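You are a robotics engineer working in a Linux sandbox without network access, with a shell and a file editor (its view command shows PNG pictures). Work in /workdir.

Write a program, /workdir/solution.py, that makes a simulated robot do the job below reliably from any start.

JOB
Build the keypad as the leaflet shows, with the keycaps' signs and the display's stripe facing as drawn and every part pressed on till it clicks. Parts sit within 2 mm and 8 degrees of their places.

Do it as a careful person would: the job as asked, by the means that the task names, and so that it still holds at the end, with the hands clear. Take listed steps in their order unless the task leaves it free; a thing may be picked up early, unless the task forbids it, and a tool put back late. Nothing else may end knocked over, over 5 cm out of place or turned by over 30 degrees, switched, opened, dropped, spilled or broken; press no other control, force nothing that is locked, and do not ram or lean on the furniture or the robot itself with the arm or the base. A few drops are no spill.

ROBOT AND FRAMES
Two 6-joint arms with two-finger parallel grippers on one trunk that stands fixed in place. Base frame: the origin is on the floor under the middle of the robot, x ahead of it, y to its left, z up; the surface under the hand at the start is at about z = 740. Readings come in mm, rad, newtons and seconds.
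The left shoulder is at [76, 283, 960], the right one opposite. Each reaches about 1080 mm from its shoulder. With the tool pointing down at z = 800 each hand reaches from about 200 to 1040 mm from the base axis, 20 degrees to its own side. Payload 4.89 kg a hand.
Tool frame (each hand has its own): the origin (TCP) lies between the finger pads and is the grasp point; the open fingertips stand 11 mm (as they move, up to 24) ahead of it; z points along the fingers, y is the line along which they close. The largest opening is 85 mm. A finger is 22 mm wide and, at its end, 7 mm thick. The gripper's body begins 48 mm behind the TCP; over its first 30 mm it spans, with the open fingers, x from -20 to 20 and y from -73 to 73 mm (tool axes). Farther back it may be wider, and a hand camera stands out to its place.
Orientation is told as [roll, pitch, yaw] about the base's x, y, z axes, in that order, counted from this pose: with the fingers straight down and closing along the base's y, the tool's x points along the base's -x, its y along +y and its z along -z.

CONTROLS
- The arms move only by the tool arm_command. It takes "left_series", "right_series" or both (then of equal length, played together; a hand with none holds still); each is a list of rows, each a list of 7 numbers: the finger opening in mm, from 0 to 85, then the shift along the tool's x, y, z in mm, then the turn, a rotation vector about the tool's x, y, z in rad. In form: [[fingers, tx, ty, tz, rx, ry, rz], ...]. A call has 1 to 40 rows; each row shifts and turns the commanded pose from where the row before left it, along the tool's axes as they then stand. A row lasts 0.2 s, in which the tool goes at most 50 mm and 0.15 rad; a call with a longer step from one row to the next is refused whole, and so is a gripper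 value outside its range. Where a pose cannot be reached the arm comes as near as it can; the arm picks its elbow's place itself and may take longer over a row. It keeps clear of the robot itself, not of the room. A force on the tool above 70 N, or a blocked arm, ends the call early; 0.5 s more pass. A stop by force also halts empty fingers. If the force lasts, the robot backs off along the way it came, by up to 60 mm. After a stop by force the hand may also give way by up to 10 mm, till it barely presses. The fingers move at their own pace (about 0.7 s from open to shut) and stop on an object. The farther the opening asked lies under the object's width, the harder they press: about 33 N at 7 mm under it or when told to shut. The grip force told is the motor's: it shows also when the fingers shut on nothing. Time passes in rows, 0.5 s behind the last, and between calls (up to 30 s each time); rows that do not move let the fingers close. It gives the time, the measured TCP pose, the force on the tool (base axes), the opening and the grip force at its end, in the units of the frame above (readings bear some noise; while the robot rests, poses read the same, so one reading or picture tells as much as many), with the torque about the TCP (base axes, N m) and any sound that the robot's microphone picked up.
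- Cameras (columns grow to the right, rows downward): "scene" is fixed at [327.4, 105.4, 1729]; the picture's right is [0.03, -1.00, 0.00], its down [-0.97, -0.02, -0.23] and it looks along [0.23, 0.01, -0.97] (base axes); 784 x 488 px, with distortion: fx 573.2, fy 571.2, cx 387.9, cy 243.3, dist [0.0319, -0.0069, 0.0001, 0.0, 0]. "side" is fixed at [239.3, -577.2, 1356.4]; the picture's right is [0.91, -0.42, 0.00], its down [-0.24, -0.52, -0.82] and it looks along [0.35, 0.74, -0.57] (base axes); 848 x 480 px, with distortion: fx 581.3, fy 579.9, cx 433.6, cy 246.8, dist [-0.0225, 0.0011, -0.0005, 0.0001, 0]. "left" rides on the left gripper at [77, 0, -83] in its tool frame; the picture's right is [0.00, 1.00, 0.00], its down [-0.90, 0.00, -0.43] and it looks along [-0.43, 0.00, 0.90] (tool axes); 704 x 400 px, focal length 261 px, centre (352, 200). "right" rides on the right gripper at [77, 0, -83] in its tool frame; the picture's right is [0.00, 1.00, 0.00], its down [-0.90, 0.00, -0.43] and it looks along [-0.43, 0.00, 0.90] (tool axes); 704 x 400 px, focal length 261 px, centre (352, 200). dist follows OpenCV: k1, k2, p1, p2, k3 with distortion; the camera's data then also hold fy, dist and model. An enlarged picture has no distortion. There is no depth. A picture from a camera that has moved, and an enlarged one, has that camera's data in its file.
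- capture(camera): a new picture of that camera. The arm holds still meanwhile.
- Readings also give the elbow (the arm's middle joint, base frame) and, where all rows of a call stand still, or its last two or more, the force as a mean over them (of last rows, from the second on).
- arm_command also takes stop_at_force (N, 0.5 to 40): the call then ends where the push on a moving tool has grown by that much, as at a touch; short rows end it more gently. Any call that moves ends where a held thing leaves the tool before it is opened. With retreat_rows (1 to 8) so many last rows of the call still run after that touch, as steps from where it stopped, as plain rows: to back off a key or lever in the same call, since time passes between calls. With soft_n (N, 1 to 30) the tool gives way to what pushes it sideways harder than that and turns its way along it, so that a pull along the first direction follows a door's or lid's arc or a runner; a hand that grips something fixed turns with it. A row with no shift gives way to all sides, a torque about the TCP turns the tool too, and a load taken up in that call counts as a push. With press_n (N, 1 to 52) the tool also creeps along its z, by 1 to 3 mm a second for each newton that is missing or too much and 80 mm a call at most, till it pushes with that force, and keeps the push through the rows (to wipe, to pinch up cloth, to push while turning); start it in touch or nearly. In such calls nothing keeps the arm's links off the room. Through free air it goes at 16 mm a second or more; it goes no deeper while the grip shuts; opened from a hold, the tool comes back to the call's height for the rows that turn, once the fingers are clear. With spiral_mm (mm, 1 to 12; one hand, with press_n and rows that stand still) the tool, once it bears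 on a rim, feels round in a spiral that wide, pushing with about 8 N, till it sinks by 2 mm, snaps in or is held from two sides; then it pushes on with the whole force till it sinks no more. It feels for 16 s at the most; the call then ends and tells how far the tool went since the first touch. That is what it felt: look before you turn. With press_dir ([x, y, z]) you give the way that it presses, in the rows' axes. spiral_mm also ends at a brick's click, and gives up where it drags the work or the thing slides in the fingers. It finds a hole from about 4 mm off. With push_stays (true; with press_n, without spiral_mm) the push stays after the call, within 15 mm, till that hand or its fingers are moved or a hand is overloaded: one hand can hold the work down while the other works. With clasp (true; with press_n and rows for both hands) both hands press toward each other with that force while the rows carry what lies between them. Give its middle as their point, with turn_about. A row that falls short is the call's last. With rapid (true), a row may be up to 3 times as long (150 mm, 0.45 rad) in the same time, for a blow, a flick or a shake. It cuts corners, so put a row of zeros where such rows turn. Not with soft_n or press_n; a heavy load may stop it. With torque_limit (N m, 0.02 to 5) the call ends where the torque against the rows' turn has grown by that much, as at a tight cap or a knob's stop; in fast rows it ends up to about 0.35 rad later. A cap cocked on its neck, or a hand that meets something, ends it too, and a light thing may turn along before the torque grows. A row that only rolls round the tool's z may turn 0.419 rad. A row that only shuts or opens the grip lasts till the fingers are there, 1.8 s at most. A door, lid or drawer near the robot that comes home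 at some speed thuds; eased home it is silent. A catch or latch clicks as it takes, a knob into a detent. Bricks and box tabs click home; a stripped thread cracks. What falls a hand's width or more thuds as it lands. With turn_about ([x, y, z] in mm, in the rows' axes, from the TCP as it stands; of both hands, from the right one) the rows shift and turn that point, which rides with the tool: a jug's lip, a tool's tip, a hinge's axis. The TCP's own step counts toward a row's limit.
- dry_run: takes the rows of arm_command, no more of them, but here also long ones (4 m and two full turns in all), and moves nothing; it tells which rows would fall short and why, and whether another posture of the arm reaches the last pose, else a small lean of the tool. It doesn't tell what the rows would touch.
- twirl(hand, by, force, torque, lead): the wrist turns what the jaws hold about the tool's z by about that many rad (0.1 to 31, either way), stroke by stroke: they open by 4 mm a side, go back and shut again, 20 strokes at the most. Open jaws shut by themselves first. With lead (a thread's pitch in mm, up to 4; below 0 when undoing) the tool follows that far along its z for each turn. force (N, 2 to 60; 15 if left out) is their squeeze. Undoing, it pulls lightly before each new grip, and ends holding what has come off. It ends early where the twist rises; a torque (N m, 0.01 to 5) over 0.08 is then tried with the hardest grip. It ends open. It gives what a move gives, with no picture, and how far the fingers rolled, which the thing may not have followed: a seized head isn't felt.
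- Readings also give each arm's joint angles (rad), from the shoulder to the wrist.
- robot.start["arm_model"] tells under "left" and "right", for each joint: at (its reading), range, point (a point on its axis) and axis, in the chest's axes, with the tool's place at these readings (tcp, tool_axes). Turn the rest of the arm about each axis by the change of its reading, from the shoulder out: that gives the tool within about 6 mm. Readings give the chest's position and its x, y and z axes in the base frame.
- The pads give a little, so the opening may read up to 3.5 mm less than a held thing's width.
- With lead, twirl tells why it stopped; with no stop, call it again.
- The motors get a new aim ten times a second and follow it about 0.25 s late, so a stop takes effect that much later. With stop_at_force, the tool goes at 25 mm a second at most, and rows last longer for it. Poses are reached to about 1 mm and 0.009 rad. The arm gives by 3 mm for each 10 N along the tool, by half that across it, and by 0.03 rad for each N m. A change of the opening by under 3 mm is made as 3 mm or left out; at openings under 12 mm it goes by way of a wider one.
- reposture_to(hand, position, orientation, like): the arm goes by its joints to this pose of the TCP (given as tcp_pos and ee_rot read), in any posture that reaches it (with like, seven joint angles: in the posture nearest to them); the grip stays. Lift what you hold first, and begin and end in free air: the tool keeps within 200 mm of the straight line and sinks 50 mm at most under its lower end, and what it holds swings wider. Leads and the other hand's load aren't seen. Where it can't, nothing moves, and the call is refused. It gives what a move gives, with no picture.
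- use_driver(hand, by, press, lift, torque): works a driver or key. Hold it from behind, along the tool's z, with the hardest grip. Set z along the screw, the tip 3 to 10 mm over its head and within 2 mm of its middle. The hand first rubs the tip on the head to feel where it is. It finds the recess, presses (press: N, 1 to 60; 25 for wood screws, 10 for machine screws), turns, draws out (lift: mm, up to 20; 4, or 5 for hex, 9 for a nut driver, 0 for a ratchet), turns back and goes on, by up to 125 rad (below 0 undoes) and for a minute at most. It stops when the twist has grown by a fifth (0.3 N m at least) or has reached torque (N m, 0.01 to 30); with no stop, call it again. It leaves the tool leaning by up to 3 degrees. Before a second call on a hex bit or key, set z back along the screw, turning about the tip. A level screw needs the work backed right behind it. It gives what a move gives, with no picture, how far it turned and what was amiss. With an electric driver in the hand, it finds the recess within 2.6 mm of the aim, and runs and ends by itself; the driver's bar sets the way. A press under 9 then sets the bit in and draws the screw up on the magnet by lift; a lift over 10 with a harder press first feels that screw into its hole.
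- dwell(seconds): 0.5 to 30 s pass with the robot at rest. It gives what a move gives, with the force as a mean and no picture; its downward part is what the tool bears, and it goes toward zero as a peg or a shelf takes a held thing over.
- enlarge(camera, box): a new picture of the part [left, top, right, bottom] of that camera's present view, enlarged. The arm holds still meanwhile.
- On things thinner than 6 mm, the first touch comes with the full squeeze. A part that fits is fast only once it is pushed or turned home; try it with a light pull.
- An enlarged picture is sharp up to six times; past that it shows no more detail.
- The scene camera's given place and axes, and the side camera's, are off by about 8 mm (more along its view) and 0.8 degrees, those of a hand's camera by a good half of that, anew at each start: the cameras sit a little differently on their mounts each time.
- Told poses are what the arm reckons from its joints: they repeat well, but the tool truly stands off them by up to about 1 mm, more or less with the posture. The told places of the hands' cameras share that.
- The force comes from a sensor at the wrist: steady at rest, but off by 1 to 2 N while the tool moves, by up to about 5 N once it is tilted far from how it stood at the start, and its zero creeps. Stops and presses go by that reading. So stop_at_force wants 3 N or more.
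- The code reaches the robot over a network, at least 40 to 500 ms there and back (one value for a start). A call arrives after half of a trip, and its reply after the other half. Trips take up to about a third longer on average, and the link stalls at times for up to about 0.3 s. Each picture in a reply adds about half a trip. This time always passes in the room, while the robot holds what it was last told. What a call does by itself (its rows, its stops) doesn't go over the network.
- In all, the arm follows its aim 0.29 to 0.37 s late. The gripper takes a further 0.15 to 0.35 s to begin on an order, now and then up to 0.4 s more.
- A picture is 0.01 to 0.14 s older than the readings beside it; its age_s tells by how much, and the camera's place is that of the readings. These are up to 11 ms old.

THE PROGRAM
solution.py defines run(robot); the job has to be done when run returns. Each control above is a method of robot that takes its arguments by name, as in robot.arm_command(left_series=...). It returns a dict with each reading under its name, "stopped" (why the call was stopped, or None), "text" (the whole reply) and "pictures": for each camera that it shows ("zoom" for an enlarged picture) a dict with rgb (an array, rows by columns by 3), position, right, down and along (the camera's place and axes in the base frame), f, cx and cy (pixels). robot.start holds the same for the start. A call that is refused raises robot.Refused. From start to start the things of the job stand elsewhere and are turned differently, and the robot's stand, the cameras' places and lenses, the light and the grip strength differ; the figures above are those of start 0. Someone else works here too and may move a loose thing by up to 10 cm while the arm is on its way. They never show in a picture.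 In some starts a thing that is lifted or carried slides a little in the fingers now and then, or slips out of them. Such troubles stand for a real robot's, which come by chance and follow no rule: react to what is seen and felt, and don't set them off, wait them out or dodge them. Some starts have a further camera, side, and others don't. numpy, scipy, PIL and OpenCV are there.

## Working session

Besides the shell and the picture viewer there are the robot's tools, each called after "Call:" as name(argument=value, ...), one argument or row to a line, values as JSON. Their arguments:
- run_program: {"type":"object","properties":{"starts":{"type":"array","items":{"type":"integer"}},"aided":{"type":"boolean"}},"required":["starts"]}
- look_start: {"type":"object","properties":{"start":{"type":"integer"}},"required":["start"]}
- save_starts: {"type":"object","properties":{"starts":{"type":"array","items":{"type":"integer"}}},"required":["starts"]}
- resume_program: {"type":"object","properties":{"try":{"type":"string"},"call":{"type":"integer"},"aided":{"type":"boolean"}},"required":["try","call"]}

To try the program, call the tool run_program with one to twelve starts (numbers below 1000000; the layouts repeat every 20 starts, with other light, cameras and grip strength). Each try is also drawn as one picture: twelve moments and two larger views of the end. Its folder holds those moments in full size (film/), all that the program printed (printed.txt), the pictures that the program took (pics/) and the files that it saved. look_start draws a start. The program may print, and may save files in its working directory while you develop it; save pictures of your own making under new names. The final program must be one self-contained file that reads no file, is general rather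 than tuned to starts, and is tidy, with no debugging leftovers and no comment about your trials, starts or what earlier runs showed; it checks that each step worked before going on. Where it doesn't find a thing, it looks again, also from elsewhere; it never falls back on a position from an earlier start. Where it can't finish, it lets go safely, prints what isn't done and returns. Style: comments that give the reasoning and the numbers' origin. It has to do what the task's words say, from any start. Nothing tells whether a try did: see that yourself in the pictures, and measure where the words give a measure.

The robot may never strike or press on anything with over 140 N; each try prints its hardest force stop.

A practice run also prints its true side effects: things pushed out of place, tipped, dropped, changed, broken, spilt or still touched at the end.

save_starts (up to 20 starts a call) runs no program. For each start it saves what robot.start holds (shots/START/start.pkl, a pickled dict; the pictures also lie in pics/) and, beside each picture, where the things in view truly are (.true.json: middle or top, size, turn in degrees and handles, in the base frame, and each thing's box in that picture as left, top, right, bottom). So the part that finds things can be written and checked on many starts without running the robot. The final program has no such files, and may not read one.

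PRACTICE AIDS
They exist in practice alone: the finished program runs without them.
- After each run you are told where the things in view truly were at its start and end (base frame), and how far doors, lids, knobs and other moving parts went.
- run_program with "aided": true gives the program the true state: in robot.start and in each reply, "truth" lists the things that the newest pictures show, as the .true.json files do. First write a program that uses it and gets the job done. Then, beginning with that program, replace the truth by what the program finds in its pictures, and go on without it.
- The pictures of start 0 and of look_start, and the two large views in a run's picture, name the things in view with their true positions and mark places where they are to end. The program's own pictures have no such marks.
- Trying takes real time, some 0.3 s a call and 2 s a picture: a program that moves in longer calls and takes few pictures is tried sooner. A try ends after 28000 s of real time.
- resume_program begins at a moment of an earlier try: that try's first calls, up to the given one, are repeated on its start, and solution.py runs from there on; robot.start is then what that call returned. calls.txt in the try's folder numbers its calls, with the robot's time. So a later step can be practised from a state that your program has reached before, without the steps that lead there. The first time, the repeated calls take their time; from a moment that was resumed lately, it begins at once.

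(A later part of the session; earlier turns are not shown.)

View /workdir/view/g2.png

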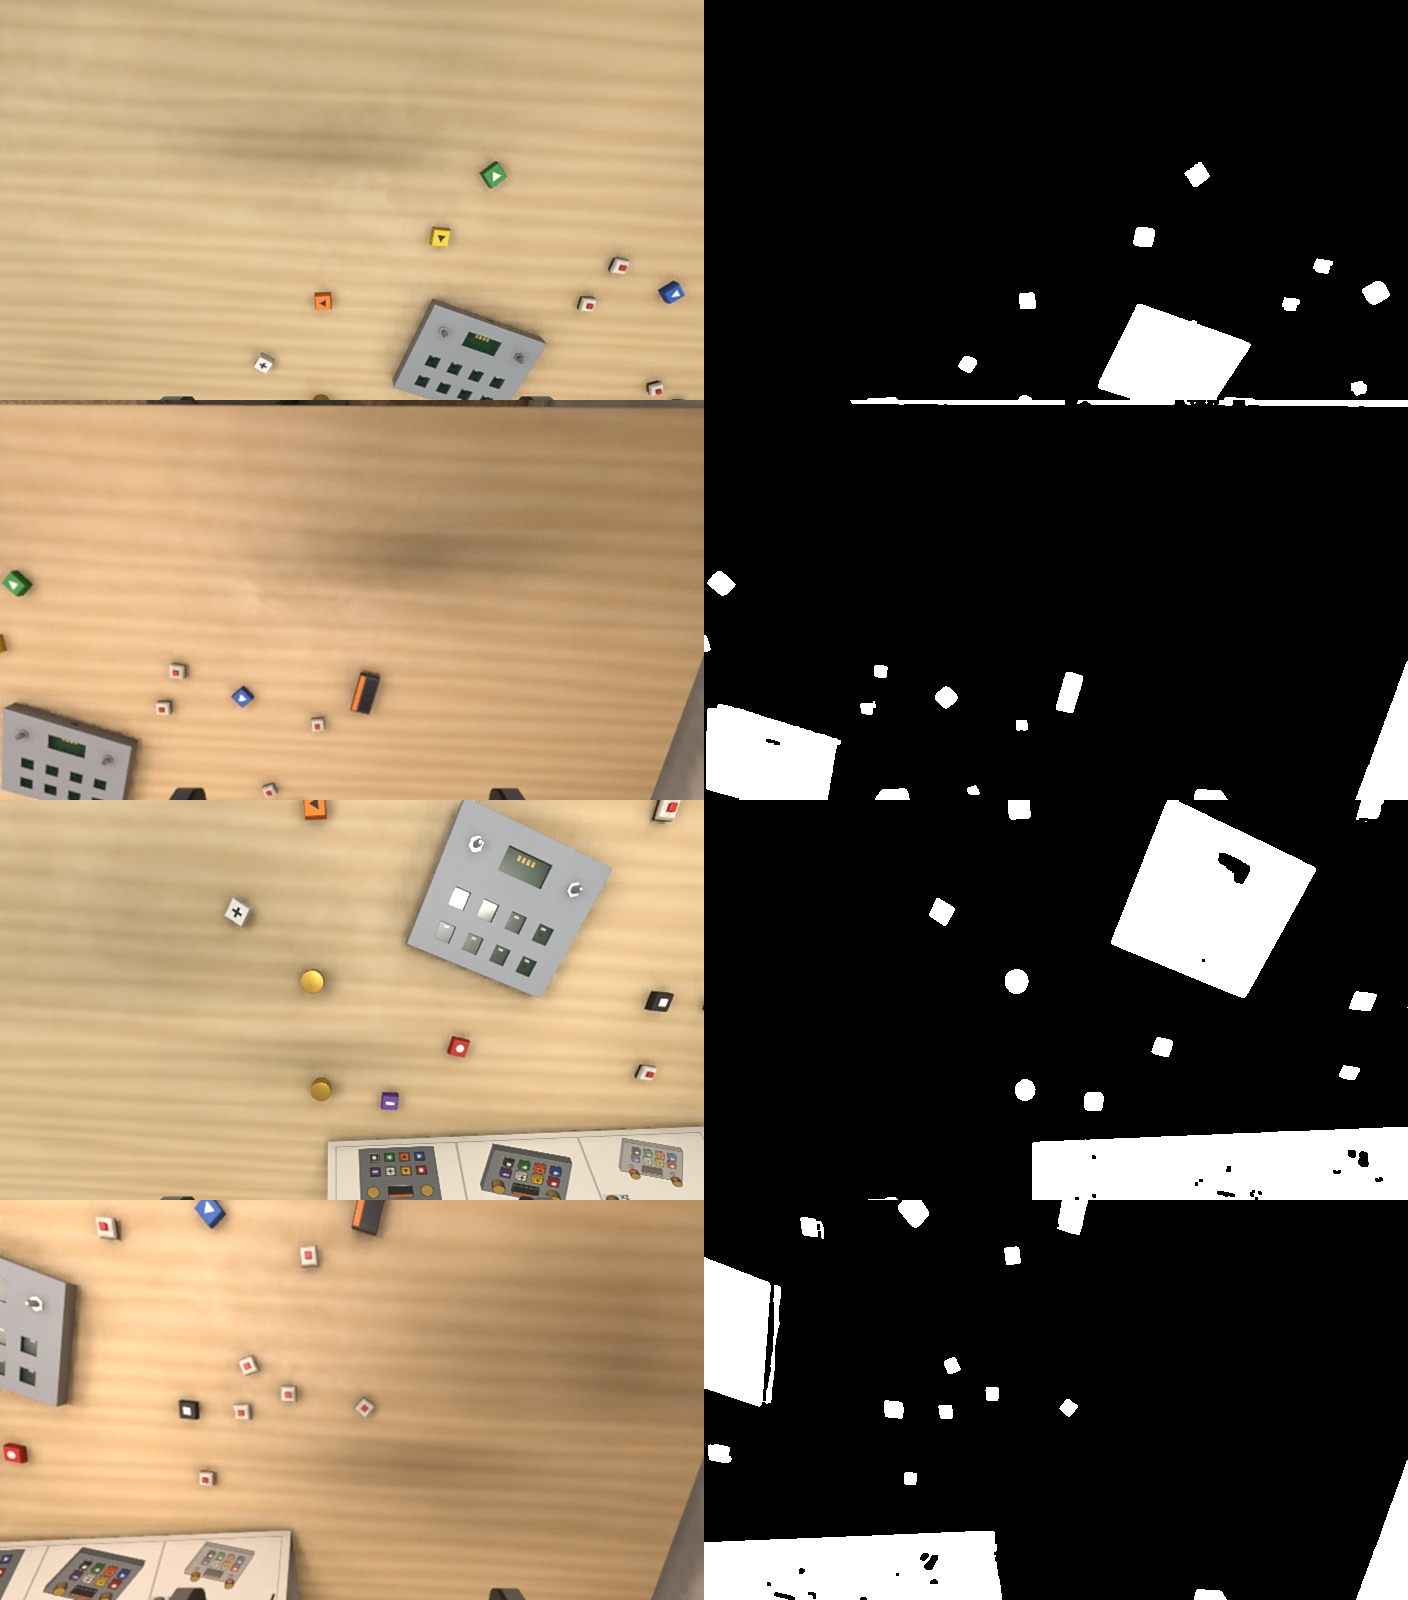

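```bash
mkdir -p /workdir/src; cd /workdir; cat > src/a_geometry.py <<'E'
"""Build the keypad of the leaflet: eight switches, the display, eight keycaps, two knobs.

The hand cameras do all the seeing. The parts are told apart by colour from high up, and
measured close up by laying a model's outline on the edges in the picture. Units are mm, rad
and N. A pose is a 4 x 4 matrix. A part's origin is the middle of its underside; the case's is
the middle of its plate, with x toward the leaflet's right and y toward the display.
"""
import math
from dataclasses import dataclass, field

import cv2
import numpy as np
from scipy.ndimage import gaussian_filter1d
from scipy.optimize import least_squares
from scipy.spatial.transform import Rotation

QUARTER = math.pi / 2
TABLE_Z = 740.0  # as told; each hand then feels the true height of the case's plate


# ---------------------------------------------------------------- poses

def pose(at=(0, 0, 0), yaw=0.0, pitch=0.0, roll=0.0):
    result = np.eye(4)
    result[:3, :3] = Rotation.from_euler("xyz", (roll, pitch, yaw)).as_matrix()
    result[:3, 3] = at
    return result


def shifted(frame, x=0.0, y=0.0, z=0.0):
    """The pose moved along the base's axes."""
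    return pose((x, y, z)) @ frame


def nudged(frame, change):
    """The pose moved along and turned about its own axes: change is (shift, rotation vector)."""
    step = np.eye(4)
    step[:3, :3] = cv2.Rodrigues(np.asarray(change[3:], float))[0]
    step[:3, 3] = change[:3]
    return frame @ step


def apply(frame, points):
    return np.asarray(points, float) @ frame[:3, :3].T + frame[:3, 3]


def yaw_of(frame):
    return math.atan2(frame[1, 0], frame[0, 0])


def wrap(angle, period=2 * math.pi):
    return (angle + period / 2) % period - period / 2


def apart(a, b):
    """Distance as seen from above."""
    return math.hypot(a[0] - b[0], a[1] - b[1])


inverse = np.linalg.inv


# ---------------------------------------------------------------- the things of the job
# All sizes were measured in calibrated close-ups, to about 0.2 mm.

def level(corners, z):
    return np.c_[np.asarray(corners, float), np.full(len(corners), z)]


def rectangle(width, depth, z, middle=(0, 0)):
    return level(np.array([[-1, -1], [1, -1], [1, 1], [-1, 1]]) * (width / 2, depth / 2) + middle, z)


def circle(diameter, z, corners=24):
    angles = np.arange(corners) * 2 * math.pi / corners
    return level(np.c_[np.cos(angles), np.sin(angles)] * diameter / 2, z)


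def block(*storeys):
    """A convex solid from (width, depth, z) storeys, its upright edges rounded off by 0.3 mm."""
    return np.vstack([rectangle(w - dw, d - dd, z) for w, d, z in storeys
                      for dw, dd in ((0.6, 0), (0, 0.6))])


@dataclass
class Shape:
    solids: list  # convex solids, topmost first: their outlines show
    marks: list  # polygons on the top face
    piece: float = 2.0  # edges are measured in pieces this long


@dataclass
class Kind:
    name: str
    shape: Shape
    colours: dict  # mm^2 of each colour that the part shows from high up
    period: float  # it looks the same after this turn (0: after any turn)
    grip_turn: float  # the fingers can take it again after this turn
    width: float  # between the faces that are gripped
    opening: float  # of the fingers on the way down
    tip_z: float  # height of the fingertips on the part
    radius: float
    height: float


def keycap(colour, sign, period, colours):
    # The tips stay 4.7 mm up the cap, so that the fingers' thick backs (from 6.5 mm above the
    # tips) pass over the neighbouring caps, while 2.6 mm of the upright skirt is still held.
    body = block((17.9, 17.9, 0.3), (17.9, 17.9, 7.3), (15.7, 15.7, 10.3))
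    return Kind(colour + " keycap", Shape([body], [level(sign, 10.8)]), colours,
                period, QUARTER, 17.8, 28, 4.7, 12.7, 10.8)


ARROW = [(4.2, 0), (-3.1, 4.2), (-3.1, -4.2)]  # points along the cap's x
CROSS = [(x * c - y * s, x * s + y * c) for c, s in ((1, 0), (0, 1), (-1, 0), (0, -1))
         for x, y in ((4.5, -1.3), (4.5, 1.3), (1.3, 1.3))]
RED = keycap("red", circle(7.5, 0, 14)[:, :2], QUARTER, dict(red=250, white=25))
YELLOW = keycap("yellow", ARROW, 4 * QUARTER, dict(gold=380, sign=30))
WHITE = keycap("white", CROSS, QUARTER, dict(white=300, sign=30))
PURPLE = keycap("purple", rectangle(9.1, 2.7, 0)[:, :2], 2 * QUARTER, dict(purple=260, white=40))
BLUE = keycap("blue", ARROW, 4 * QUARTER, dict(blue=260, white=110))
ORANGE = keycap("orange", ARROW, 4 * QUARTER, dict(orange=340, sign=30))
GREEN = keycap("green", ARROW, 4 * QUARTER, dict(green=280, white=20))
BLACK = keycap("black", rectangle(6.8, 6.8, 0)[:, :2], QUARTER, dict(dark=230, white=60))

# A switch is taken by its stem, with the tips on the housing, which then bears the push.
SWITCH = Kind("switch", Shape([block((5.9, 5.9, 11), (5.9, 5.9, 14.5)),
                               block((14.4, 14.4, 6.1), (14.4, 14.4, 8.8), (13.0, 13.0, 10.6)),
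                               block((15.5, 15.5, 5.1), (15.5, 15.5, 6.1)),
                               block((13.6, 13.6, 1.3), (13.6, 13.6, 5.1))], []),
              dict(white=135, red=22, dark=5), QUARTER, QUARTER, 5.9, 22, 11.0, 11.0, 15.0)
DISPLAY = Kind("display", Shape([block((43.9, 21.8, 5.4), (43.9, 21.8, 13.3)),
                                 block((40, 18, 1.8), (40, 18, 5.4))],
                                [rectangle(40.4, 4.9, 14.2, (0, 7.5))], 3.0),
               dict(dark=600, orange=280), 4 * QUARTER, 2 * QUARTER, 21.8, 32, 6.5, 24.6, 14.2)
KNOB = Kind("knob", Shape([np.vstack([circle(21.4, 0.2), circle(21.4, 16.4)])], [], 3.0),
            dict(gold=420), 0.0, QUARTER / 3, 21.3, 32, 6.0, 10.8, 17.0)
KINDS = (SWITCH, DISPLAY, KNOB, RED, YELLOW, WHITE, PURPLE, BLUE, ORANGE, GREEN, BLACK)

CASE_SIZE = (136.2, 112.1)
CASE_HEIGHT = 20.0
KEYS = [(x, y) for y in (-8, -36) for x in (-40.5, -13.5, 13.5, 40.5)]  # back row first
SLOT = (0, 31)
SHAFTS = [(-46, 31), (46, 31)]
CASE = Shape([], [rectangle(*CASE_SIZE, 0), rectangle(40.4, 18.4, 0, SLOT)]
             + [rectangle(14.2, 14.2, 0, key) for key in KEYS], 5.0)
E
cat > src/b_vision.py <<'E'


# ---------------------------------------------------------------- measuring in a picture

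class View:
    """A picture of a hand camera, with the pose of the hand that took it."""

    def __init__(self, picture, hand):
        self.rgb = picture["rgb"]
        self.lab = cv2.cvtColor(self.rgb.astype("f4") / 255, cv2.COLOR_RGB2Lab)
        self.size = np.array(self.rgb.shape[1::-1])
        self.f = picture["f"]
        self.centre = np.array([picture["cx"], picture["cy"]]) - 0.5  # to pixel middles
        self.hand, self.hand_pose = hand, hand.pose.copy()
        self.hidden = np.zeros(self.rgb.shape[:2], "u1")
        for finger in hand.fingers():
            self.hide(apply(self.hand_pose, finger))

    @property
    def camera(self):
        return self.hand_pose @ self.hand.mount

    def project(self, points):
        camera = self.camera
        local = (points - camera[:3, 3]) @ camera[:3, :3]
        return local[..., :2] / np.maximum(local[..., 2:], 1) * self.f + self.centre

    def on_level(self, pixels, z):
        """Where the rays through these pixels meet the height z."""
        camera = self.camera
        flat = (np.asarray(pixels, float) - self.centre) / self.f
        rays = flat @ camera[:3, :2].T + camera[:3, 2]
        return camera[:3, 3] + rays * (z - camera[2, 3]) / rays[..., 2:]

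    def scale(self, point):
        """Pixels per mm at this point."""
        camera = self.camera
        return self.f / max((point - camera[:3, 3]) @ camera[:3, 2], 1)

    def hide(self, points):
        """Take no edge from what this convex solid covers, nor from just beside it."""
        hull = cv2.convexHull(np.clip(self.project(points), -9000, 9000).astype("i4"))
        cv2.fillConvexPoly(self.hidden, hull, 1)
        cv2.polylines(self.hidden, [hull], True, 1, 7)

    def shows(self, pixels):
        inside = ((pixels > 6) & (pixels < self.size - 7)).all(-1)
        x, y = np.clip(pixels, 0, self.size - 1).astype(int).T
        return inside & (self.hidden[y, x] == 0)


def outline(view, shape, frame):
    """The two ends (in the shape's frame) of each short piece of edge that the view shows."""
    starts, ends, hulls = [], [], []
    for index, corners in enumerate(shape.solids + shape.marks):
        solid = index < len(shape.solids)
        if solid:
            pixels = view.project(apply(frame, corners)).astype("f4")
            order = cv2.convexHull(pixels, returnPoints=False)[:, 0]
            corners = corners[order]
        elif (view.camera[:3, 3] - frame[:3, 3]) @ frame[:3, 2] < 0:
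            continue
        sides = np.roll(corners, -1, 0) - corners
        lengths = np.linalg.norm(sides, axis=1)
        counts = np.where(lengths < 0.9, 0, np.maximum(1, np.rint(lengths / shape.piece))).astype(int)
        side = np.repeat(np.arange(len(corners)), counts)
        step = sides[side] / counts[side, None]
        middle = corners[side] + step * (np.concatenate([np.arange(n) for n in counts]) + 0.5)[:, None]
        spots = view.project(apply(frame, middle))
        seen = view.shows(spots)
        if solid:
            for hull in hulls:
                seen &= [cv2.pointPolygonTest(hull, spot, True) < -2 for spot in spots.tolist()]
            hulls.append(pixels[order])
        starts.append((middle - 0.4 * step)[seen])
        ends.append((middle + 0.4 * step)[seen])
    return np.vstack(starts), np.vstack(ends)


def search(view, shape, frames, radius):
    """Of these poses, each shifted level by up to radius, the one that lies best on edges."""
    origin = frames[0][:3, 3]
    scale = view.scale(origin)
    stride = max(1, round(radius * scale / 30))  # keeps the shifts to about 60 x 60
    steps = math.ceil(radius * scale / stride)
    smooth = cv2.GaussianBlur(view.lab, (0, 0), max(1.2, stride, 0.25 * scale))
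    dx, dy = (cv2.Sobel(smooth, cv2.CV_32F, *order) for order in ((1, 0), (0, 1)))
    pad = steps * stride
    strength = []
    for angle in np.arange(8) * math.pi / 8:
        # The root keeps a few strong edges from outvoting many weak ones.
        across = np.sqrt(np.linalg.norm(dx * math.cos(angle) + dy * math.sin(angle), axis=2))
        strength.append(np.pad(across * (view.hidden == 0), pad))
    best, best_score = frames[0], 0
    for frame in frames:
        a, b = (view.project(apply(frame, end)) for end in outline(view, shape, frame))
        ways = np.rint((np.arctan2(*(b - a).T[::-1]) + QUARTER) / (math.pi / 8)).astype(int) % 8
        score = np.zeros((2 * steps + 1,) * 2, "f4")
        for way, (x, y) in zip(ways, np.rint((a + b) / 2).astype(int)):
            score += strength[way][y:y + 2 * pad + 1:stride, x:x + 2 * pad + 1:stride]
        score /= len(a) + 5
        if score.max() > best_score:
            row, column = np.unravel_index(score.argmax(), score.shape)
            pixel = view.project(frame[:3, 3]) + np.array([column, row]) * stride - pad
            best, best_score = frame.copy(), score.max()
            best[:3, 3] = view.on_level(pixel, frame[2, 3])
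    return best


class Edges:
    """For each piece of a shape's outline, the colour edge next to it in one view."""

    def __init__(self, view, shape, frame, reach):
        starts, ends = outline(view, shape, frame)
        self.view, self.expected = view, len(starts)
        self.points, self.pixels, self.normals = np.zeros((0, 3)), np.zeros((0, 2)), np.zeros((0, 2))
        if not self.expected:
            return
        a, b = view.project(apply(frame, starts)), view.project(apply(frame, ends))
        normals = (b - a)[:, ::-1] * (1, -1) / np.linalg.norm(b - a, axis=1, keepdims=True)
        offsets = np.arange(-reach - 3, reach + 3.01, 0.5)
        along = a[:, None] + (b - a)[:, None] * np.linspace(0, 1, 5)[:, None]
        samples = along[:, :, None] + normals[:, None, None] * offsets[:, None]
        profiles = cv2.remap(view.lab, samples.reshape(-1, len(offsets), 2).astype("f4"), None,
                             cv2.INTER_LINEAR, borderMode=cv2.BORDER_REPLICATE)
        profiles = profiles.reshape(len(a), 5, -1, 3).mean(1)
        slope = 2 * np.linalg.norm(gaussian_filter1d(profiles, 2, axis=1, order=1), axis=2)
        peaks = (slope >= np.roll(slope, 1, 1)) & (slope >= np.roll(slope, -1, 1)) & (abs(offsets) <= reach)
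        nearness = np.exp(-0.5 * (offsets / (0.8 * reach)) ** 2)
        rows, peak = np.arange(len(a)), np.maximum((slope * peaks * nearness).argmax(1), 1)
        before, top, after = (slope[rows, peak + k] for k in (-1, 0, 1))
        offset = offsets[peak] + 0.25 * (before - after) / np.minimum(before - 2 * top + after, -1e-6)
        found = peaks[rows, peak] & (top > 1.2)  # Lab units per pixel; grain and wood stay under it
        self.points = ((starts + ends) / 2)[found]
        self.pixels = ((a + b) / 2 + normals * offset[:, None])[found]
        self.normals = normals[found]

    def misses(self, frame):
        """How far (pixels) the outline at this pose lies from the edges."""
        return ((self.view.project(apply(frame, self.points)) - self.pixels) * self.normals).sum(1)


def fit(views, shape, frame, doubt, reach=1.2):
    """Refine a pose on the edges within reach (mm); also give the share of outline that fits.

    doubt says how far the pose may be off along and about its own axes; 0 holds that fixed.
    """
    doubt = np.asarray(doubt, float)
    free = doubt > 0
    start, change = frame, np.zeros(6)

    def errors(values):
        change[free] = values
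        trial = nudged(start, change)
        return np.concatenate([each.misses(trial) for each in edges] + [values / doubt[free]])

    for share in (1, 0.6, 0.35, 0.25):
        edges = [Edges(view, shape, frame, max(2.0, share * reach * view.scale(frame[:3, 3])))
                 for view in views]
        change[free] = least_squares(errors, change[free], loss="cauchy", f_scale=1.5 * share + 0.3,
                                     x_scale=doubt[free], max_nfev=20).x
        frame = nudged(start, change)
    good = sum((abs(each.misses(frame)) < max(1.0, 0.25 * each.view.scale(frame[:3, 3]))).sum()
               for each in edges)
    return frame, good / max(sum(each.expected for each in edges), 12)


# ---------------------------------------------------------------- telling parts by colour

def tints(view):
    """log(red / green), log(green / blue) and log brightness, less those of the wood around.

    That takes out the camera's cast and the light's fall-off.
    """
    log = np.log(cv2.GaussianBlur(view.rgb.astype("f4"), (0, 0), 0.8) + 4)
    tint = np.dstack([log[..., 0] - log[..., 1], log[..., 1] - log[..., 2], log.mean(2)])
    woody = (abs(tint[..., 0] - 0.16) < 0.14) & (abs(tint[..., 1] - 0.32) < 0.16) & (tint[..., 2] > 3.8)
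    usual = np.median(tint[woody], 0) if woody.sum() > 500 else np.array([0.16, 0.32, 5.0], "f4")
    wood = (np.linalg.norm((tint - usual)[..., :2], axis=2) < 0.1) & (tint[..., 2] > usual[2] - 0.7)

    def spread(image):
        small = cv2.resize(image.astype("f4"), None, fx=1 / 8, fy=1 / 8, interpolation=cv2.INTER_AREA)
        return cv2.GaussianBlur(small, (0, 0), 4)

    local = (spread(tint * wood[..., None]) + 0.002 * usual) / (spread(wood)[..., None] + 0.002)
    return tint - cv2.resize(local, tuple(view.size))


def colour_masks(tint):
    """Limits halfway between the parts' measured tints. Gold covers yellow, and brass in glare."""
    a, b, light = tint.transpose(2, 0, 1)
    return dict(red=(a > 0.4) & (b < 0.15 * a),
                orange=(a > 0.27) & (b > 0.2 * a) & (a > 0.4 * b),
                gold=((b > 0.22) & (a > -0.3) & (a < 0.4 * b)) | ((light > 0.15) & (a < -0.08) & (b > -0.08)),
                green=(a < -0.4) & (b > 0),
                blue=(b < -0.55) & (a < -0.22),
                purple=(b < -0.55) & (a > 0.03),
                white=(abs(a + 0.14) < 0.16) & (b < -0.13) & (b > -0.5) & (light > -0.4),
                dark=(light < -0.75) & (abs(a + 0.1) < 0.3) & (abs(b + 0.2) < 0.35))


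@dataclass
class Sighting:
    kind: Kind
    at: np.ndarray
    frame: np.ndarray = field(default=None)  # its pose, once it has been measured close up


def patches(view):
    """Each patch that isn't wood, as its rim in pixels; with the picture's tints and colours."""
    tint = tints(view)
    masks = colour_masks(tint)
    foreign = np.any(list(masks.values()), 0) | (tint[..., 1] < -0.15)
    foreign = cv2.morphologyEx(foreign.astype("u1"), cv2.MORPH_CLOSE, np.ones((3, 3)))
    rims = cv2.findContours(foreign * (view.hidden == 0), cv2.RETR_EXTERNAL, cv2.CHAIN_APPROX_NONE)[0]
    return [rim[:, 0] for rim in rims if len(rim) >= 12], tint, masks


def sightings(view):
    """The loose parts that lie whole in the view, named by how much of each colour they show."""
    rims, tint, masks = patches(view)
    result = []
    for rim in rims:
        flat = view.on_level(rim, TABLE_Z + 7)[:, :2].astype("f4")
        middle, sides, _ = cv2.minAreaRect(flat)
        if max(sides) > 65 or min(sides) < 9 or not view.shows(rim).all():
            continue
        inside = cv2.fillConvexPoly(np.zeros_like(view.hidden), cv2.convexHull(rim), 1) > 0
        area = cv2.contourArea(cv2.convexHull(flat))
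        shown = {name: mask[inside].mean() * area for name, mask in masks.items()}
        # A dark sign is too small to keep its tint, but it dims the middle of a bright top.
        x, y = view.project(level(circle(4, 0, 8)[:, :2] + middle, TABLE_Z + 9)).astype(int).T
        dimming = np.percentile(tint[..., 2][inside], 75) - tint[y, x, 2].min()
        shown["sign"] = 30 * (dimming > 0.6 and shown["dark"] < 0.2 * area)
        kind = min(KINDS, key=lambda k: sum((math.sqrt(shown[name]) - math.sqrt(k.colours.get(name, 0))) ** 2
                                            for name in shown))
        result.append(Sighting(kind, np.array(middle)))
    return result
E
cat > src/c_hand.py <<'E'


# ---------------------------------------------------------------- one arm

TIPS = 24.2  # the fingertips stand this far ahead of the TCP at small openings (found by touch)
TOOL_AXES = np.array([-1.0, 1.0, -1.0])  # the tool's axes in the hand's frame


class Hand:
    """An arm. Its frame lies between the fingertips: z up the fingers, y along their closing
    line, x away from the camera. With the fingers straight down, only its yaw is left."""

    def __init__(self, robot, side):
        self.robot, self.side = robot, side
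        self.sign = 1 if side == "left" else -1
        self.read(robot.start)
        self.aim, self.yaw = self.pose.copy(), yaw_of(self.pose)
        self.opening = min(self.gap, 85.0)
        told = robot.start["pictures"][side]
        camera = pose(told["position"])
        camera[:3, :3] = Rotation.from_matrix(np.array([told[k] for k in ("right", "down", "along")]).T).as_matrix()
        self.mount = inverse(self.pose) @ camera  # up to 10 mm off until it is calibrated
        self.lens = told["f"], np.array([told["cx"], told["cy"]])
        self.plate_z = None

    def read(self, reply):
        roll, pitch, yaw = reply[self.side + "_ee_rot"]
        self.pose = pose(reply[self.side + "_tcp_pos"], yaw, pitch, roll) @ pose((0, 0, -TIPS))
        self.gap = reply[self.side + "_finger_gap"]
        self.force = np.array(reply[self.side + "_ft_force"])

    @property
    def at(self):
        return self.pose[:3, 3]

    def fingers(self):
        """The pads (7 mm thick) and their backs (13 mm) as convex solids in the hand's frame."""
        inner = self.gap / 2
        lift = np.interp(self.gap, (22, 40, 60, 85), (0, 1.5, 5.5, 13))  # they swing up as they open
        return [np.array([(x, side * (inner + out), z + lift) for x in (-11, 11) for out, z in profile])
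                for side in (-1, 1)
                for profile in (((0, 0), (7, 0), (7, 45), (0, 45)), ((5, 6), (11, 6), (14, 12), (18, 50), (5, 50)))]

    def wrist_yaw(self, at, yaw):
        """yaw, give or take full turns, nearest the middle of the wrist's range over this point."""
        middle = math.atan2(at[1] - 283 * self.sign, at[0] - 76)  # the way from the shoulder
        return middle + wrap(yaw - middle)

    def twist(self, at, yaw):
        """How far the wrist stands from its middle there; it reaches 3.05 rad."""
        return abs(wrap(yaw - math.atan2(at[1] - 283 * self.sign, at[0] - 76)))

    def command(self, rows, **options):
        reply = self.robot.arm_command(**{self.side + "_series": [[float(v) for v in row] for row in rows]},
                                       **options)
        self.read(reply)
        dbg_call(self, rows, options, reply)  #DBG
        return reply

    def move(self, target, opening=None, step=45.0, **options):
        """Go straight to a pose, at most step mm a row; True if nothing stopped the hand."""
        if opening is not None:
            self.opening = opening
        tcp = pose((0, 0, TIPS))
        here, there = self.aim @ tcp, target @ tcp
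        yaw = self.wrist_yaw(target[:3, 3], yaw_of(target))
        # Yaw and lean are blended apart, so that the wrist never takes the way over its stop.
        leans = [Rotation.from_matrix((pose(yaw=-y) @ frame)[:3, :3]).as_rotvec()
                 for y, frame in ((self.yaw, here), (yaw, there))]
        turn = abs(yaw - self.yaw) + np.linalg.norm(leans[1] - leans[0])
        count = min(40, max(1, math.ceil(np.linalg.norm(there[:3, 3] - here[:3, 3]) / step), math.ceil(turn / 0.14)))
        rows, last = [], here
        for share in np.arange(1, count + 1) / count:
            frame = nudged(pose(here[:3, 3] + share * (there[:3, 3] - here[:3, 3]), self.yaw + share * (yaw - self.yaw)),
                           np.r_[0, 0, 0, leans[0] + share * (leans[1] - leans[0])])
            change = inverse(last) @ frame
            rows.append([self.opening, *change[:3, 3] * TOOL_AXES,
                         *Rotation.from_matrix(change[:3, :3]).as_rotvec() * TOOL_AXES])
            last = frame
        reply = self.command(rows, **options)
        self.aim, self.yaw = target.copy(), yaw
        self.follow_readings(0 if reply["stopped"] else 1)
        return not reply["stopped"]

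    def follow_readings(self, slack):
        """Rows are steps from the commanded pose, which isn't told. Keep the reckoning of it
        within the 0.7 mm and 0.007 rad by which the arm may stand off it (times slack)."""
        if slack and np.linalg.norm(self.force) > 4:
            return  # the arm is giving under a load
        off = inverse(self.pose) @ self.aim
        change = np.r_[off[:3, 3], Rotation.from_matrix(off[:3, :3]).as_rotvec()]
        limit = slack * np.repeat((0.7, 0.007), 3)
        self.aim = nudged(self.pose, np.clip(change, -limit, limit))
        self.yaw = self.wrist_yaw(self.at, yaw_of(self.aim))

    def grip(self, opening):
        self.opening = opening
        return self.command([[opening, 0, 0, 0, 0, 0, 0]])

    def look(self, point, zoom):
        """An enlarged picture round a point."""
        f, centre = self.lens
        local = apply(inverse(self.pose @ self.mount), point)
        half = centre / zoom
        middle = np.clip(local[:2] / local[2] * f + centre, half, 2 * centre - half)
        return self.enlarge([*(middle - half), *(middle + half)])

    def enlarge(self, box):
        reply = self.robot.enlarge(camera=self.side, box=[float(v) for v in box])
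        dbg_view(self, reply["pictures"]["zoom"])  #DBG
        return View(reply["pictures"]["zoom"], self)
E
cat > src/dbg.py <<'E'

import pickle
np.set_printoptions(suppress=True,linewidth=200,precision=2)
DBG=dict(views=[],n=0,tag='')
def P6(T): return '(%.1f %.1f %.1f | %.1f %.1f %.1f)'%(*T[:3,3],*np.degrees(Rotation.from_matrix(T[:3,:3]).as_euler('xyz')))
def dbg_call(h,rows,options,r):
    DBG['n']+=1
    t=r['text']; i=t.lower().find('sound'); snd=t[i:i+90].split('\n')[0] if i>=0 else ''
    print('   #%d'%DBG['n'],h.side[0],len(rows),P6(h.pose),'gap',h.gap,'F',h.force,options or '',r['stopped'] or '',snd)
def dbg_view(h,pic):
    DBG['n']+=1; print('   #%d view %d'%(DBG['n'],len(DBG['views'])))
    DBG['views'].append(dict(n=DBG['n'],pic={k:v for k,v in pic.items() if k!='rgb'},side=h.side,pose=h.pose.copy(),gap=h.gap,mount=h.mount.copy(),tag=DBG['tag']))
def dbg_save(job=None):
    pickle.dump(dict(views=DBG['views'],mounts={h.side:h.mount for h in job.hands} if job else None),open('log.pkl','wb'))
E
cat > src/d_job.py <<'E'


# ---------------------------------------------------------------- the job

class Trouble(Exception):
    """A step can't be finished."""


LEVEL_DOUBT = (5, 5, 0, 0, 0, 0.2)  # for fit: a thing that stands on a known level


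class Job:
    def __init__(self, robot):
        self.hands = self.left, self.right = Hand(robot, "left"), Hand(robot, "right")
        self.case = None
        self.loose = []

    def park(self, hand):
        if hand.at[2] < TABLE_Z + 70:
            hand.move(shifted(hand.aim, z=TABLE_Z + 80 - hand.at[2]))
        hand.move(pose((430, 400 * hand.sign, TABLE_Z + 260)))

    def survey(self):
        """From 316 mm up, two pictures a hand cover the table as far as the arms reach."""
        views = []
        for x in (420, 680):
            for hand in self.hands:
                hand.move(pose((x, 230 * hand.sign, TABLE_Z + 316)), opening=85)
                views.append(hand.enlarge([132, 0, 572, 250]))  # the part above the fingers
        return views

    def spot_case(self, views):
        """Where the largest grey patch of the case's size lies."""
        best, best_area = None, 2500
        for view in views:
            rims, tint, _ = patches(view)
            grey = np.hypot(tint[..., 0] + 0.2, tint[..., 1] + 0.35) < 0.2
            for rim in rims:
                flat = view.on_level(rim, TABLE_Z + CASE_HEIGHT)[:, :2].astype("f4")
                middle, sides, _ = cv2.minAreaRect(flat)
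                inside = cv2.fillPoly(np.zeros_like(view.hidden), [rim], 1) > 0
                area = cv2.contourArea(flat) * grey[inside].mean()
                if max(sides) < 190 and area > best_area and abs(middle[1]) < 400 and middle[0] > 280:
                    best, best_area = np.array(middle), area
        return best

    def calibrate(self, hand, near):
        views, frame = [], None
        base = hand.wrist_yaw(near, 0)
        for yaw, ahead, aside, height, zoom in ((0, 35, 0, 130, 1.7), (-1.1, 25, 25, 75, 1.5), (0, 0, -30, 50, 1.5), (1.1, 25, 0, 75, 1.5)):
            centre = near if frame is None else frame[:2, 3]
            top = np.r_[centre, TABLE_Z + CASE_HEIGHT]
            hand.move(pose(top, yaw) @ pose((ahead, aside, height)), opening=85)
            view = hand.look(top, zoom)
            if frame is None:
                turns = [pose(top, a) for a in np.radians(np.arange(0, 360, 4))]
                guess = search(view, CASE, turns, 45)
            else:
                guess = frame
            guess = search(view, CASE, [nudged(guess, (0, 0, z, 0, 0, a)) for z in (-12, -8, -4, 0, 4, 8, 12) for a in (-0.04, -0.02, 0, 0.02, 0.04)], 20)
            frame, share = fit([view], CASE, guess, (5, 5, 10, 0.03, 0.03, 0.1), 2.5)
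            print("cal view", P6(frame), round(share, 2))  #DBG
            views.append((view, Edges(view, CASE, frame, 2.0)))
        start, case = hand.mount, pose(np.r_[frame[:2, 3], TABLE_Z + CASE_HEIGHT], yaw_of(frame))

        def errors(values):
            hand.mount = nudged(start, values[:6])
            trial = nudged(case, (*values[6:8], 0, 0, 0, values[8]))
            return np.concatenate([edges.misses(trial) for _, edges in views])

        values = least_squares(errors, np.zeros(9), x_scale="jac").x
        values = least_squares(errors, values, x_scale="jac", loss="cauchy", f_scale=0.3).x
        print("cal", values, np.median(abs(errors(values))))  #DBG
        self.case = nudged(case, (*values[6:8], 0, 0, 0, values[8]))
        # touch
        spot = apply(self.case, (0, 10.5, 0))
        yaw = min((yaw_of(self.case) + k * math.pi for k in (0, 1)), key=lambda a: hand.twist(spot, a))
        hand.move(pose(spot + (0, 0, 30), yaw), opening=0)
        hand.move(pose(spot + (0, 0, 8), yaw))
        hand.move(pose(spot - (0, 0, 8), yaw), step=1.5, stop_at_force=4)
        hand.plate_z = hand.at[2]
        hand.mount = shifted(hand.mount, z=hand.plate_z - self.case[2, 3])
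        self.case[2, 3] = hand.plate_z
        hand.move(pose(spot + (0, 0, 50), yaw))
        print("case", P6(self.case), "mount", P6(hand.mount))  #DBG
E
cat > src/x_test1.py <<'E'

def run(robot):
    job=Job(robot); views=job.survey(); near=job.spot_case(views); print('near',near)
    job.park(job.left); h=job.right; job.calibrate(h,near)
    for v in views:
        if v.hand is h:
            for s in sightings(v): print(s.kind.name,s.at)
    table=h.plate_z-CASE_HEIGHT
    def pick(kind,at,want=None):
        p=np.r_[at,table]; h.move(pose(p+(0,0,50),0),opening=kind.opening); v=h.look(p+(0,0,7),4)
        fr=search(v,kind.shape,[pose(p,a) for a in np.arange(0,kind.period or .01,.1)],8); fr,sh=fit([v],kind.shape,fr,LEVEL_DOUBT); print(kind.name,P6(fr),sh)
        yaw=wrap(yaw_of(fr),kind.grip_turn) if kind.period else 0
        h.move(pose(fr[:3,3]+(0,0,32),yaw)); v2=h.look(p+(0,0,7),5)
        fr,sh=fit([v,v2],kind.shape,fr,(3,3,1,0,0,.1 if kind.period else 0)); print(kind.name,P6(fr),sh)
        h.move(pose(fr[:3,3]+(0,0,kind.tip_z),yaw),step=12); h.grip(0)
        held=inverse(h.pose)@fr; held[1,3]=0
        h.move(shifted(h.aim,z=50))
        return held
    def place(kind,held,seat,clear,off=(0,0)):
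        T=job.case@seat
        c=[T@pose(yaw=k*(kind.period or .5))@inverse(held) for k in range(4)]
        G=min(c,key=lambda G:h.twist(G[:3,3],yaw_of(G))); G=pose(G[:3,3],yaw_of(G))
        h.move(shifted(G,z=45)); h.move(shifted(G,z=clear+4))
        v=h.look(h.at+(0,0,0),5); fr,sh=fit([v],kind.shape,h.pose@held,(2,2,2,0,0,.05 if kind.period else 0)); h2=inverse(h.pose)@fr; print('held',P6(held),P6(h2),sh); held=h2
        v=h.look(job.case[:3,3],1.4); v.hide(apply(fr,np.vstack(kind.shape.solids))); cs,sh=fit([v],CASE,job.case,LEVEL_DOUBT,2); print('case',P6(job.case),P6(cs),sh); job.case=cs
        T=job.case@seat; G=shifted(G,*(T[:3,3]-apply(G,held[:3,3])+(*off,0)))
        for z in np.arange(clear+1,-11,-1.):
            h.move(shifted(G,z=z)); print('      z',z,'part',P6(inverse(T)@h.pose@held))
            if h.force[2]>30: break
        print(h.robot.dwell(seconds=.5)['text'] if kind is DISPLAY else '')
        h.look(h.at,5)
        h.move(shifted(G,z=z+8))
        h.grip(kind.width+5); h.move(shifted(G,z=25)); v=h.look(T[:3,3]+(0,0,8),5)
        fr,sh=fit([v],kind.shape,T,(1,1,3,0,0,.05),2); print('after',P6(inverse(T)@fr),sh); h.move(shifted(G,z=55))
    place(SWITCH,pick(SWITCH,(479,77)),pose((*KEYS[0],-5)),5)
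    place(SWITCH,pick(SWITCH,(575,97)),pose((*KEYS[1],-5)),5,(1,0))
    place(DISPLAY,pick(DISPLAY,(572,192)),pose((*SLOT,-5)),5)
    place(RED,pick(RED,(722,-108)),pose((*KEYS[0],5)),5)
    place(KNOB,pick(KNOB,(502,-156)),pose((*SHAFTS[0],4)),9)
    dbg_save(job)
E
cat src/a_geometry.py src/dbg.py src/b_vision.py src/c_hand.py src/d_job.py src/x_test1.py > solution.py; python3 -c "import solution"
```

```text
(no output)
```

Call:
run_program(
  starts=[0],
)

```text
start 0: the program ran to its end; ended at 189 s after 188 calls; force stops 0; side effects: none; picture: runs/008_start0/film.png
truly, at the start (base frame, mm): keypad case middle [516.0, -12.0, 756.0], turned 179.0 degrees; key switch middle [546.0, 353.0, 748.0], turned 155.0 degrees; key switch middle [575.0, 97.0, 748.0], turned -66.0 degrees; key switch middle [509.0, 254.0, 748.0], turned 119.0 degrees; key switch middle [733.0, 48.0, 748.0], turned -95.0 degrees; key switch middle [645.0, 86.0, 748.0], turned 75.0 degrees; key switch middle [479.0, 77.0, 748.0], turned -161.0 degrees; key switch middle [719.0, -49.0, 748.0], turned 6.0 degrees; key switch middle [525.0, 181.0, 748.0], turned 65.0 degrees; red keycap middle [722.0, -108.0, 745.0], turned -48.0 degrees; yellow keycap middle [769.0, -149.0, 745.0], turned 36.0 degrees; white keycap middle [719.0, 199.0, 745.0], turned -30.0 degrees; purple keycap middle [690.0, 91.0, 745.0], turned -5.0 degrees; blue keycap middle [672.0, -116.0, 745.0], turned -5.0 degrees; orange keycap middle [603.0, -141.0, 745.0], turned 50.0 degrees; green keycap middle [566.0, -211.0, 745.0], turned -14.0 degrees
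truly, at the end (base frame, mm): keypad case middle [516.0, -12.0, 756.0], turned 179.0 degrees; key switch middle [546.0, 353.0, 748.0], turned 155.0 degrees; key switch middle [529.0, -4.0, 765.0], turned -91.0 degrees; key switch middle [509.0, 254.0, 748.0], turned 119.0 degrees; key switch middle [733.0, 48.0, 748.0], turned -95.0 degrees; key switch middle [645.0, 86.0, 748.0], turned 75.0 degrees; key switch middle [557.0, -5.0, 763.0], turned 179.0 degrees; key switch middle [719.0, -49.0, 748.0], turned 6.0 degrees; key switch middle [525.0, 181.0, 748.0], turned 65.0 degrees; red keycap middle [557.0, -5.0, 771.0], turned -90.0 degrees; yellow keycap middle [769.0, -149.0, 745.0], turned 36.0 degrees; white keycap middle [719.0, 199.0, 745.0], turned -30.0 degrees; purple keycap middle [690.0, 91.0, 745.0], turned -5.0 degrees; blue keycap middle [672.0, -116.0, 745.0], turned -5.0 degrees; orange keycap middle [603.0, -141.0, 745.0], turned 50.0 degrees; green keycap middle [566.0, -211.0, 745.0], turned -14.0 degrees
-0.4 0.4 5.8 | 0.4 -0.1 85.8)
   #166 r 1 (561.9 -44.0 774.7 | 0.0 -0.3 -95.9) gap 21.3 F [-1.2  0.1  2.1]   
      z 5.0 part (-0.2 0.5 5.3 | 0.3 -0.1 85.8)
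   #167 r 1 (561.7 -44.0 773.6 | 0.0 -0.3 -95.9) gap 21.3 F [-0.3  0.3  0.7]   
      z 4.0 part (0.0 0.5 4.2 | 0.3 -0.1 85.8)
   #168 r 1 (561.8 -43.7 772.7 | 0.1 -0.3 -95.9) gap 21.3 F [0.  0.5 0.2]   
      z 3.0 part (-0.1 0.2 3.3 | 0.4 -0.1 85.8)
   #169 r 1 (561.5 -43.9 771.5 | 0.1 -0.3 -95.9) gap 21.3 F [-0.2  0.3  1.1]   
      z 2.0 part (0.2 0.4 2.1 | 0.4 -0.1 85.8)
   #170 r 1 (561.8 -44.0 770.4 | 0.1 -0.3 -95.9) gap 21.3 F [-0.3  0.   0.4]   
      z 1.0 part (-0.2 0.5 1.0 | 0.4 -0.1 85.8)
   #171 r 1 (561.6 -43.9 769.5 | 0.1 -0.3 -95.9) gap 21.3 F [-0.1  0.3  0.8]   
      z 0.0 part (0.1 0.4 0.1 | 0.4 -0.1 85.8)
   #172 r 1 (561.8 -44.2 768.4 | 0.1 -0.3 -95.9) gap 21.3 F [-0.3  0.1  0.6]   
      z -1.0 part (-0.2 0.7 -1.0 | 0.4 -0.1 85.8)
   #173 r 1 (561.8 -44.2 768.3 | 0.1 -0.3 -95.9) gap 21.3 F [-0.4  0.2  3. ]   
      z -2.0 part (-0.2 0.7 -1.1 | 0.4 -0.1 85.8)
   #174 r 1 (561.9 -44.1 768.2 | 0.1 -0.3 -95.9) gap 21.3 F [-1.   0.1  5.6]   
      z -3.0 part (-0.3 0.6 -1.2 | 0.4 -0.1 85.8)
   #175 r 1 (561.9 -44.1 768.2 | 0.1 -0.3 -95.9) gap 21.3 F [-1.7 -0.9  8. ]   
      z -4.0 part (-0.3 0.6 -1.2 | 0.4 -0.1 85.8)
   #176 r 1 (561.9 -44.1 768.2 | 0.1 -0.3 -95.9) gap 21.3 F [-2.4 -1.  10.4]   
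      z -5.0 part (-0.3 0.6 -1.2 | 0.4 -0.1 85.8)
   #177 r 1 (561.9 -44.1 768.1 | 0.1 -0.3 -95.9) gap 21.3 F [-3.1 -1.4 12.6]   
      z -6.0 part (-0.3 0.6 -1.3 | 0.4 -0.1 85.8)
   #178 r 1 (561.9 -44.1 768.0 | 0.1 -0.3 -95.9) gap 21.3 F [-3.5 -1.6 14.9]   
      z -7.0 part (-0.3 0.6 -1.4 | 0.4 -0.1 85.8)
   #179 r 1 (561.9 -44.0 768.0 | 0.1 -0.3 -95.9) gap 21.3 F [-4.1 -1.9 17.4]   
      z -8.0 part (-0.3 0.5 -1.4 | 0.4 -0.1 85.8)
   #180 r 1 (561.9 -44.0 767.9 | 0.1 -0.3 -95.9) gap 21.3 F [-4.1 -1.8 17. ]   
      z -9.0 part (-0.3 0.5 -1.5 | 0.4 -0.1 85.8)
   #181 r 1 (561.6 -43.9 766.8 | 0.1 -0.2 -96.0) gap 21.3 F [-4.1 -2.2 17.6]   
      z -10.0 part (0.0 0.3 -2.6 | 0.4 0.1 85.7)

   #182 view 36
   #183 r 1 (561.6 -43.9 766.8 | 0.1 -0.2 -96.0) gap 21.3 F [ 0.7  0.4 -1.4]   
   #184 r 1 (561.5 -43.9 767.7 | 0.1 -0.2 -96.0) gap 26.2 F [ 0.1 -0.1  0.8]   
   #185 r 1 (562.1 -44.0 794.3 | 0.1 -0.2 -96.0) gap 26.2 F [-0.5  0.9  0.2]   
   #186 view 37
after (-0.0 0.7 -2.7 | 0.0 0.0 -0.3) 0.9117647058823529
   #187 r 1 (562.0 -43.9 824.4 | 0.1 -0.2 -96.0) gap 26.2 F [-0.1 -0.2  0.1]
```

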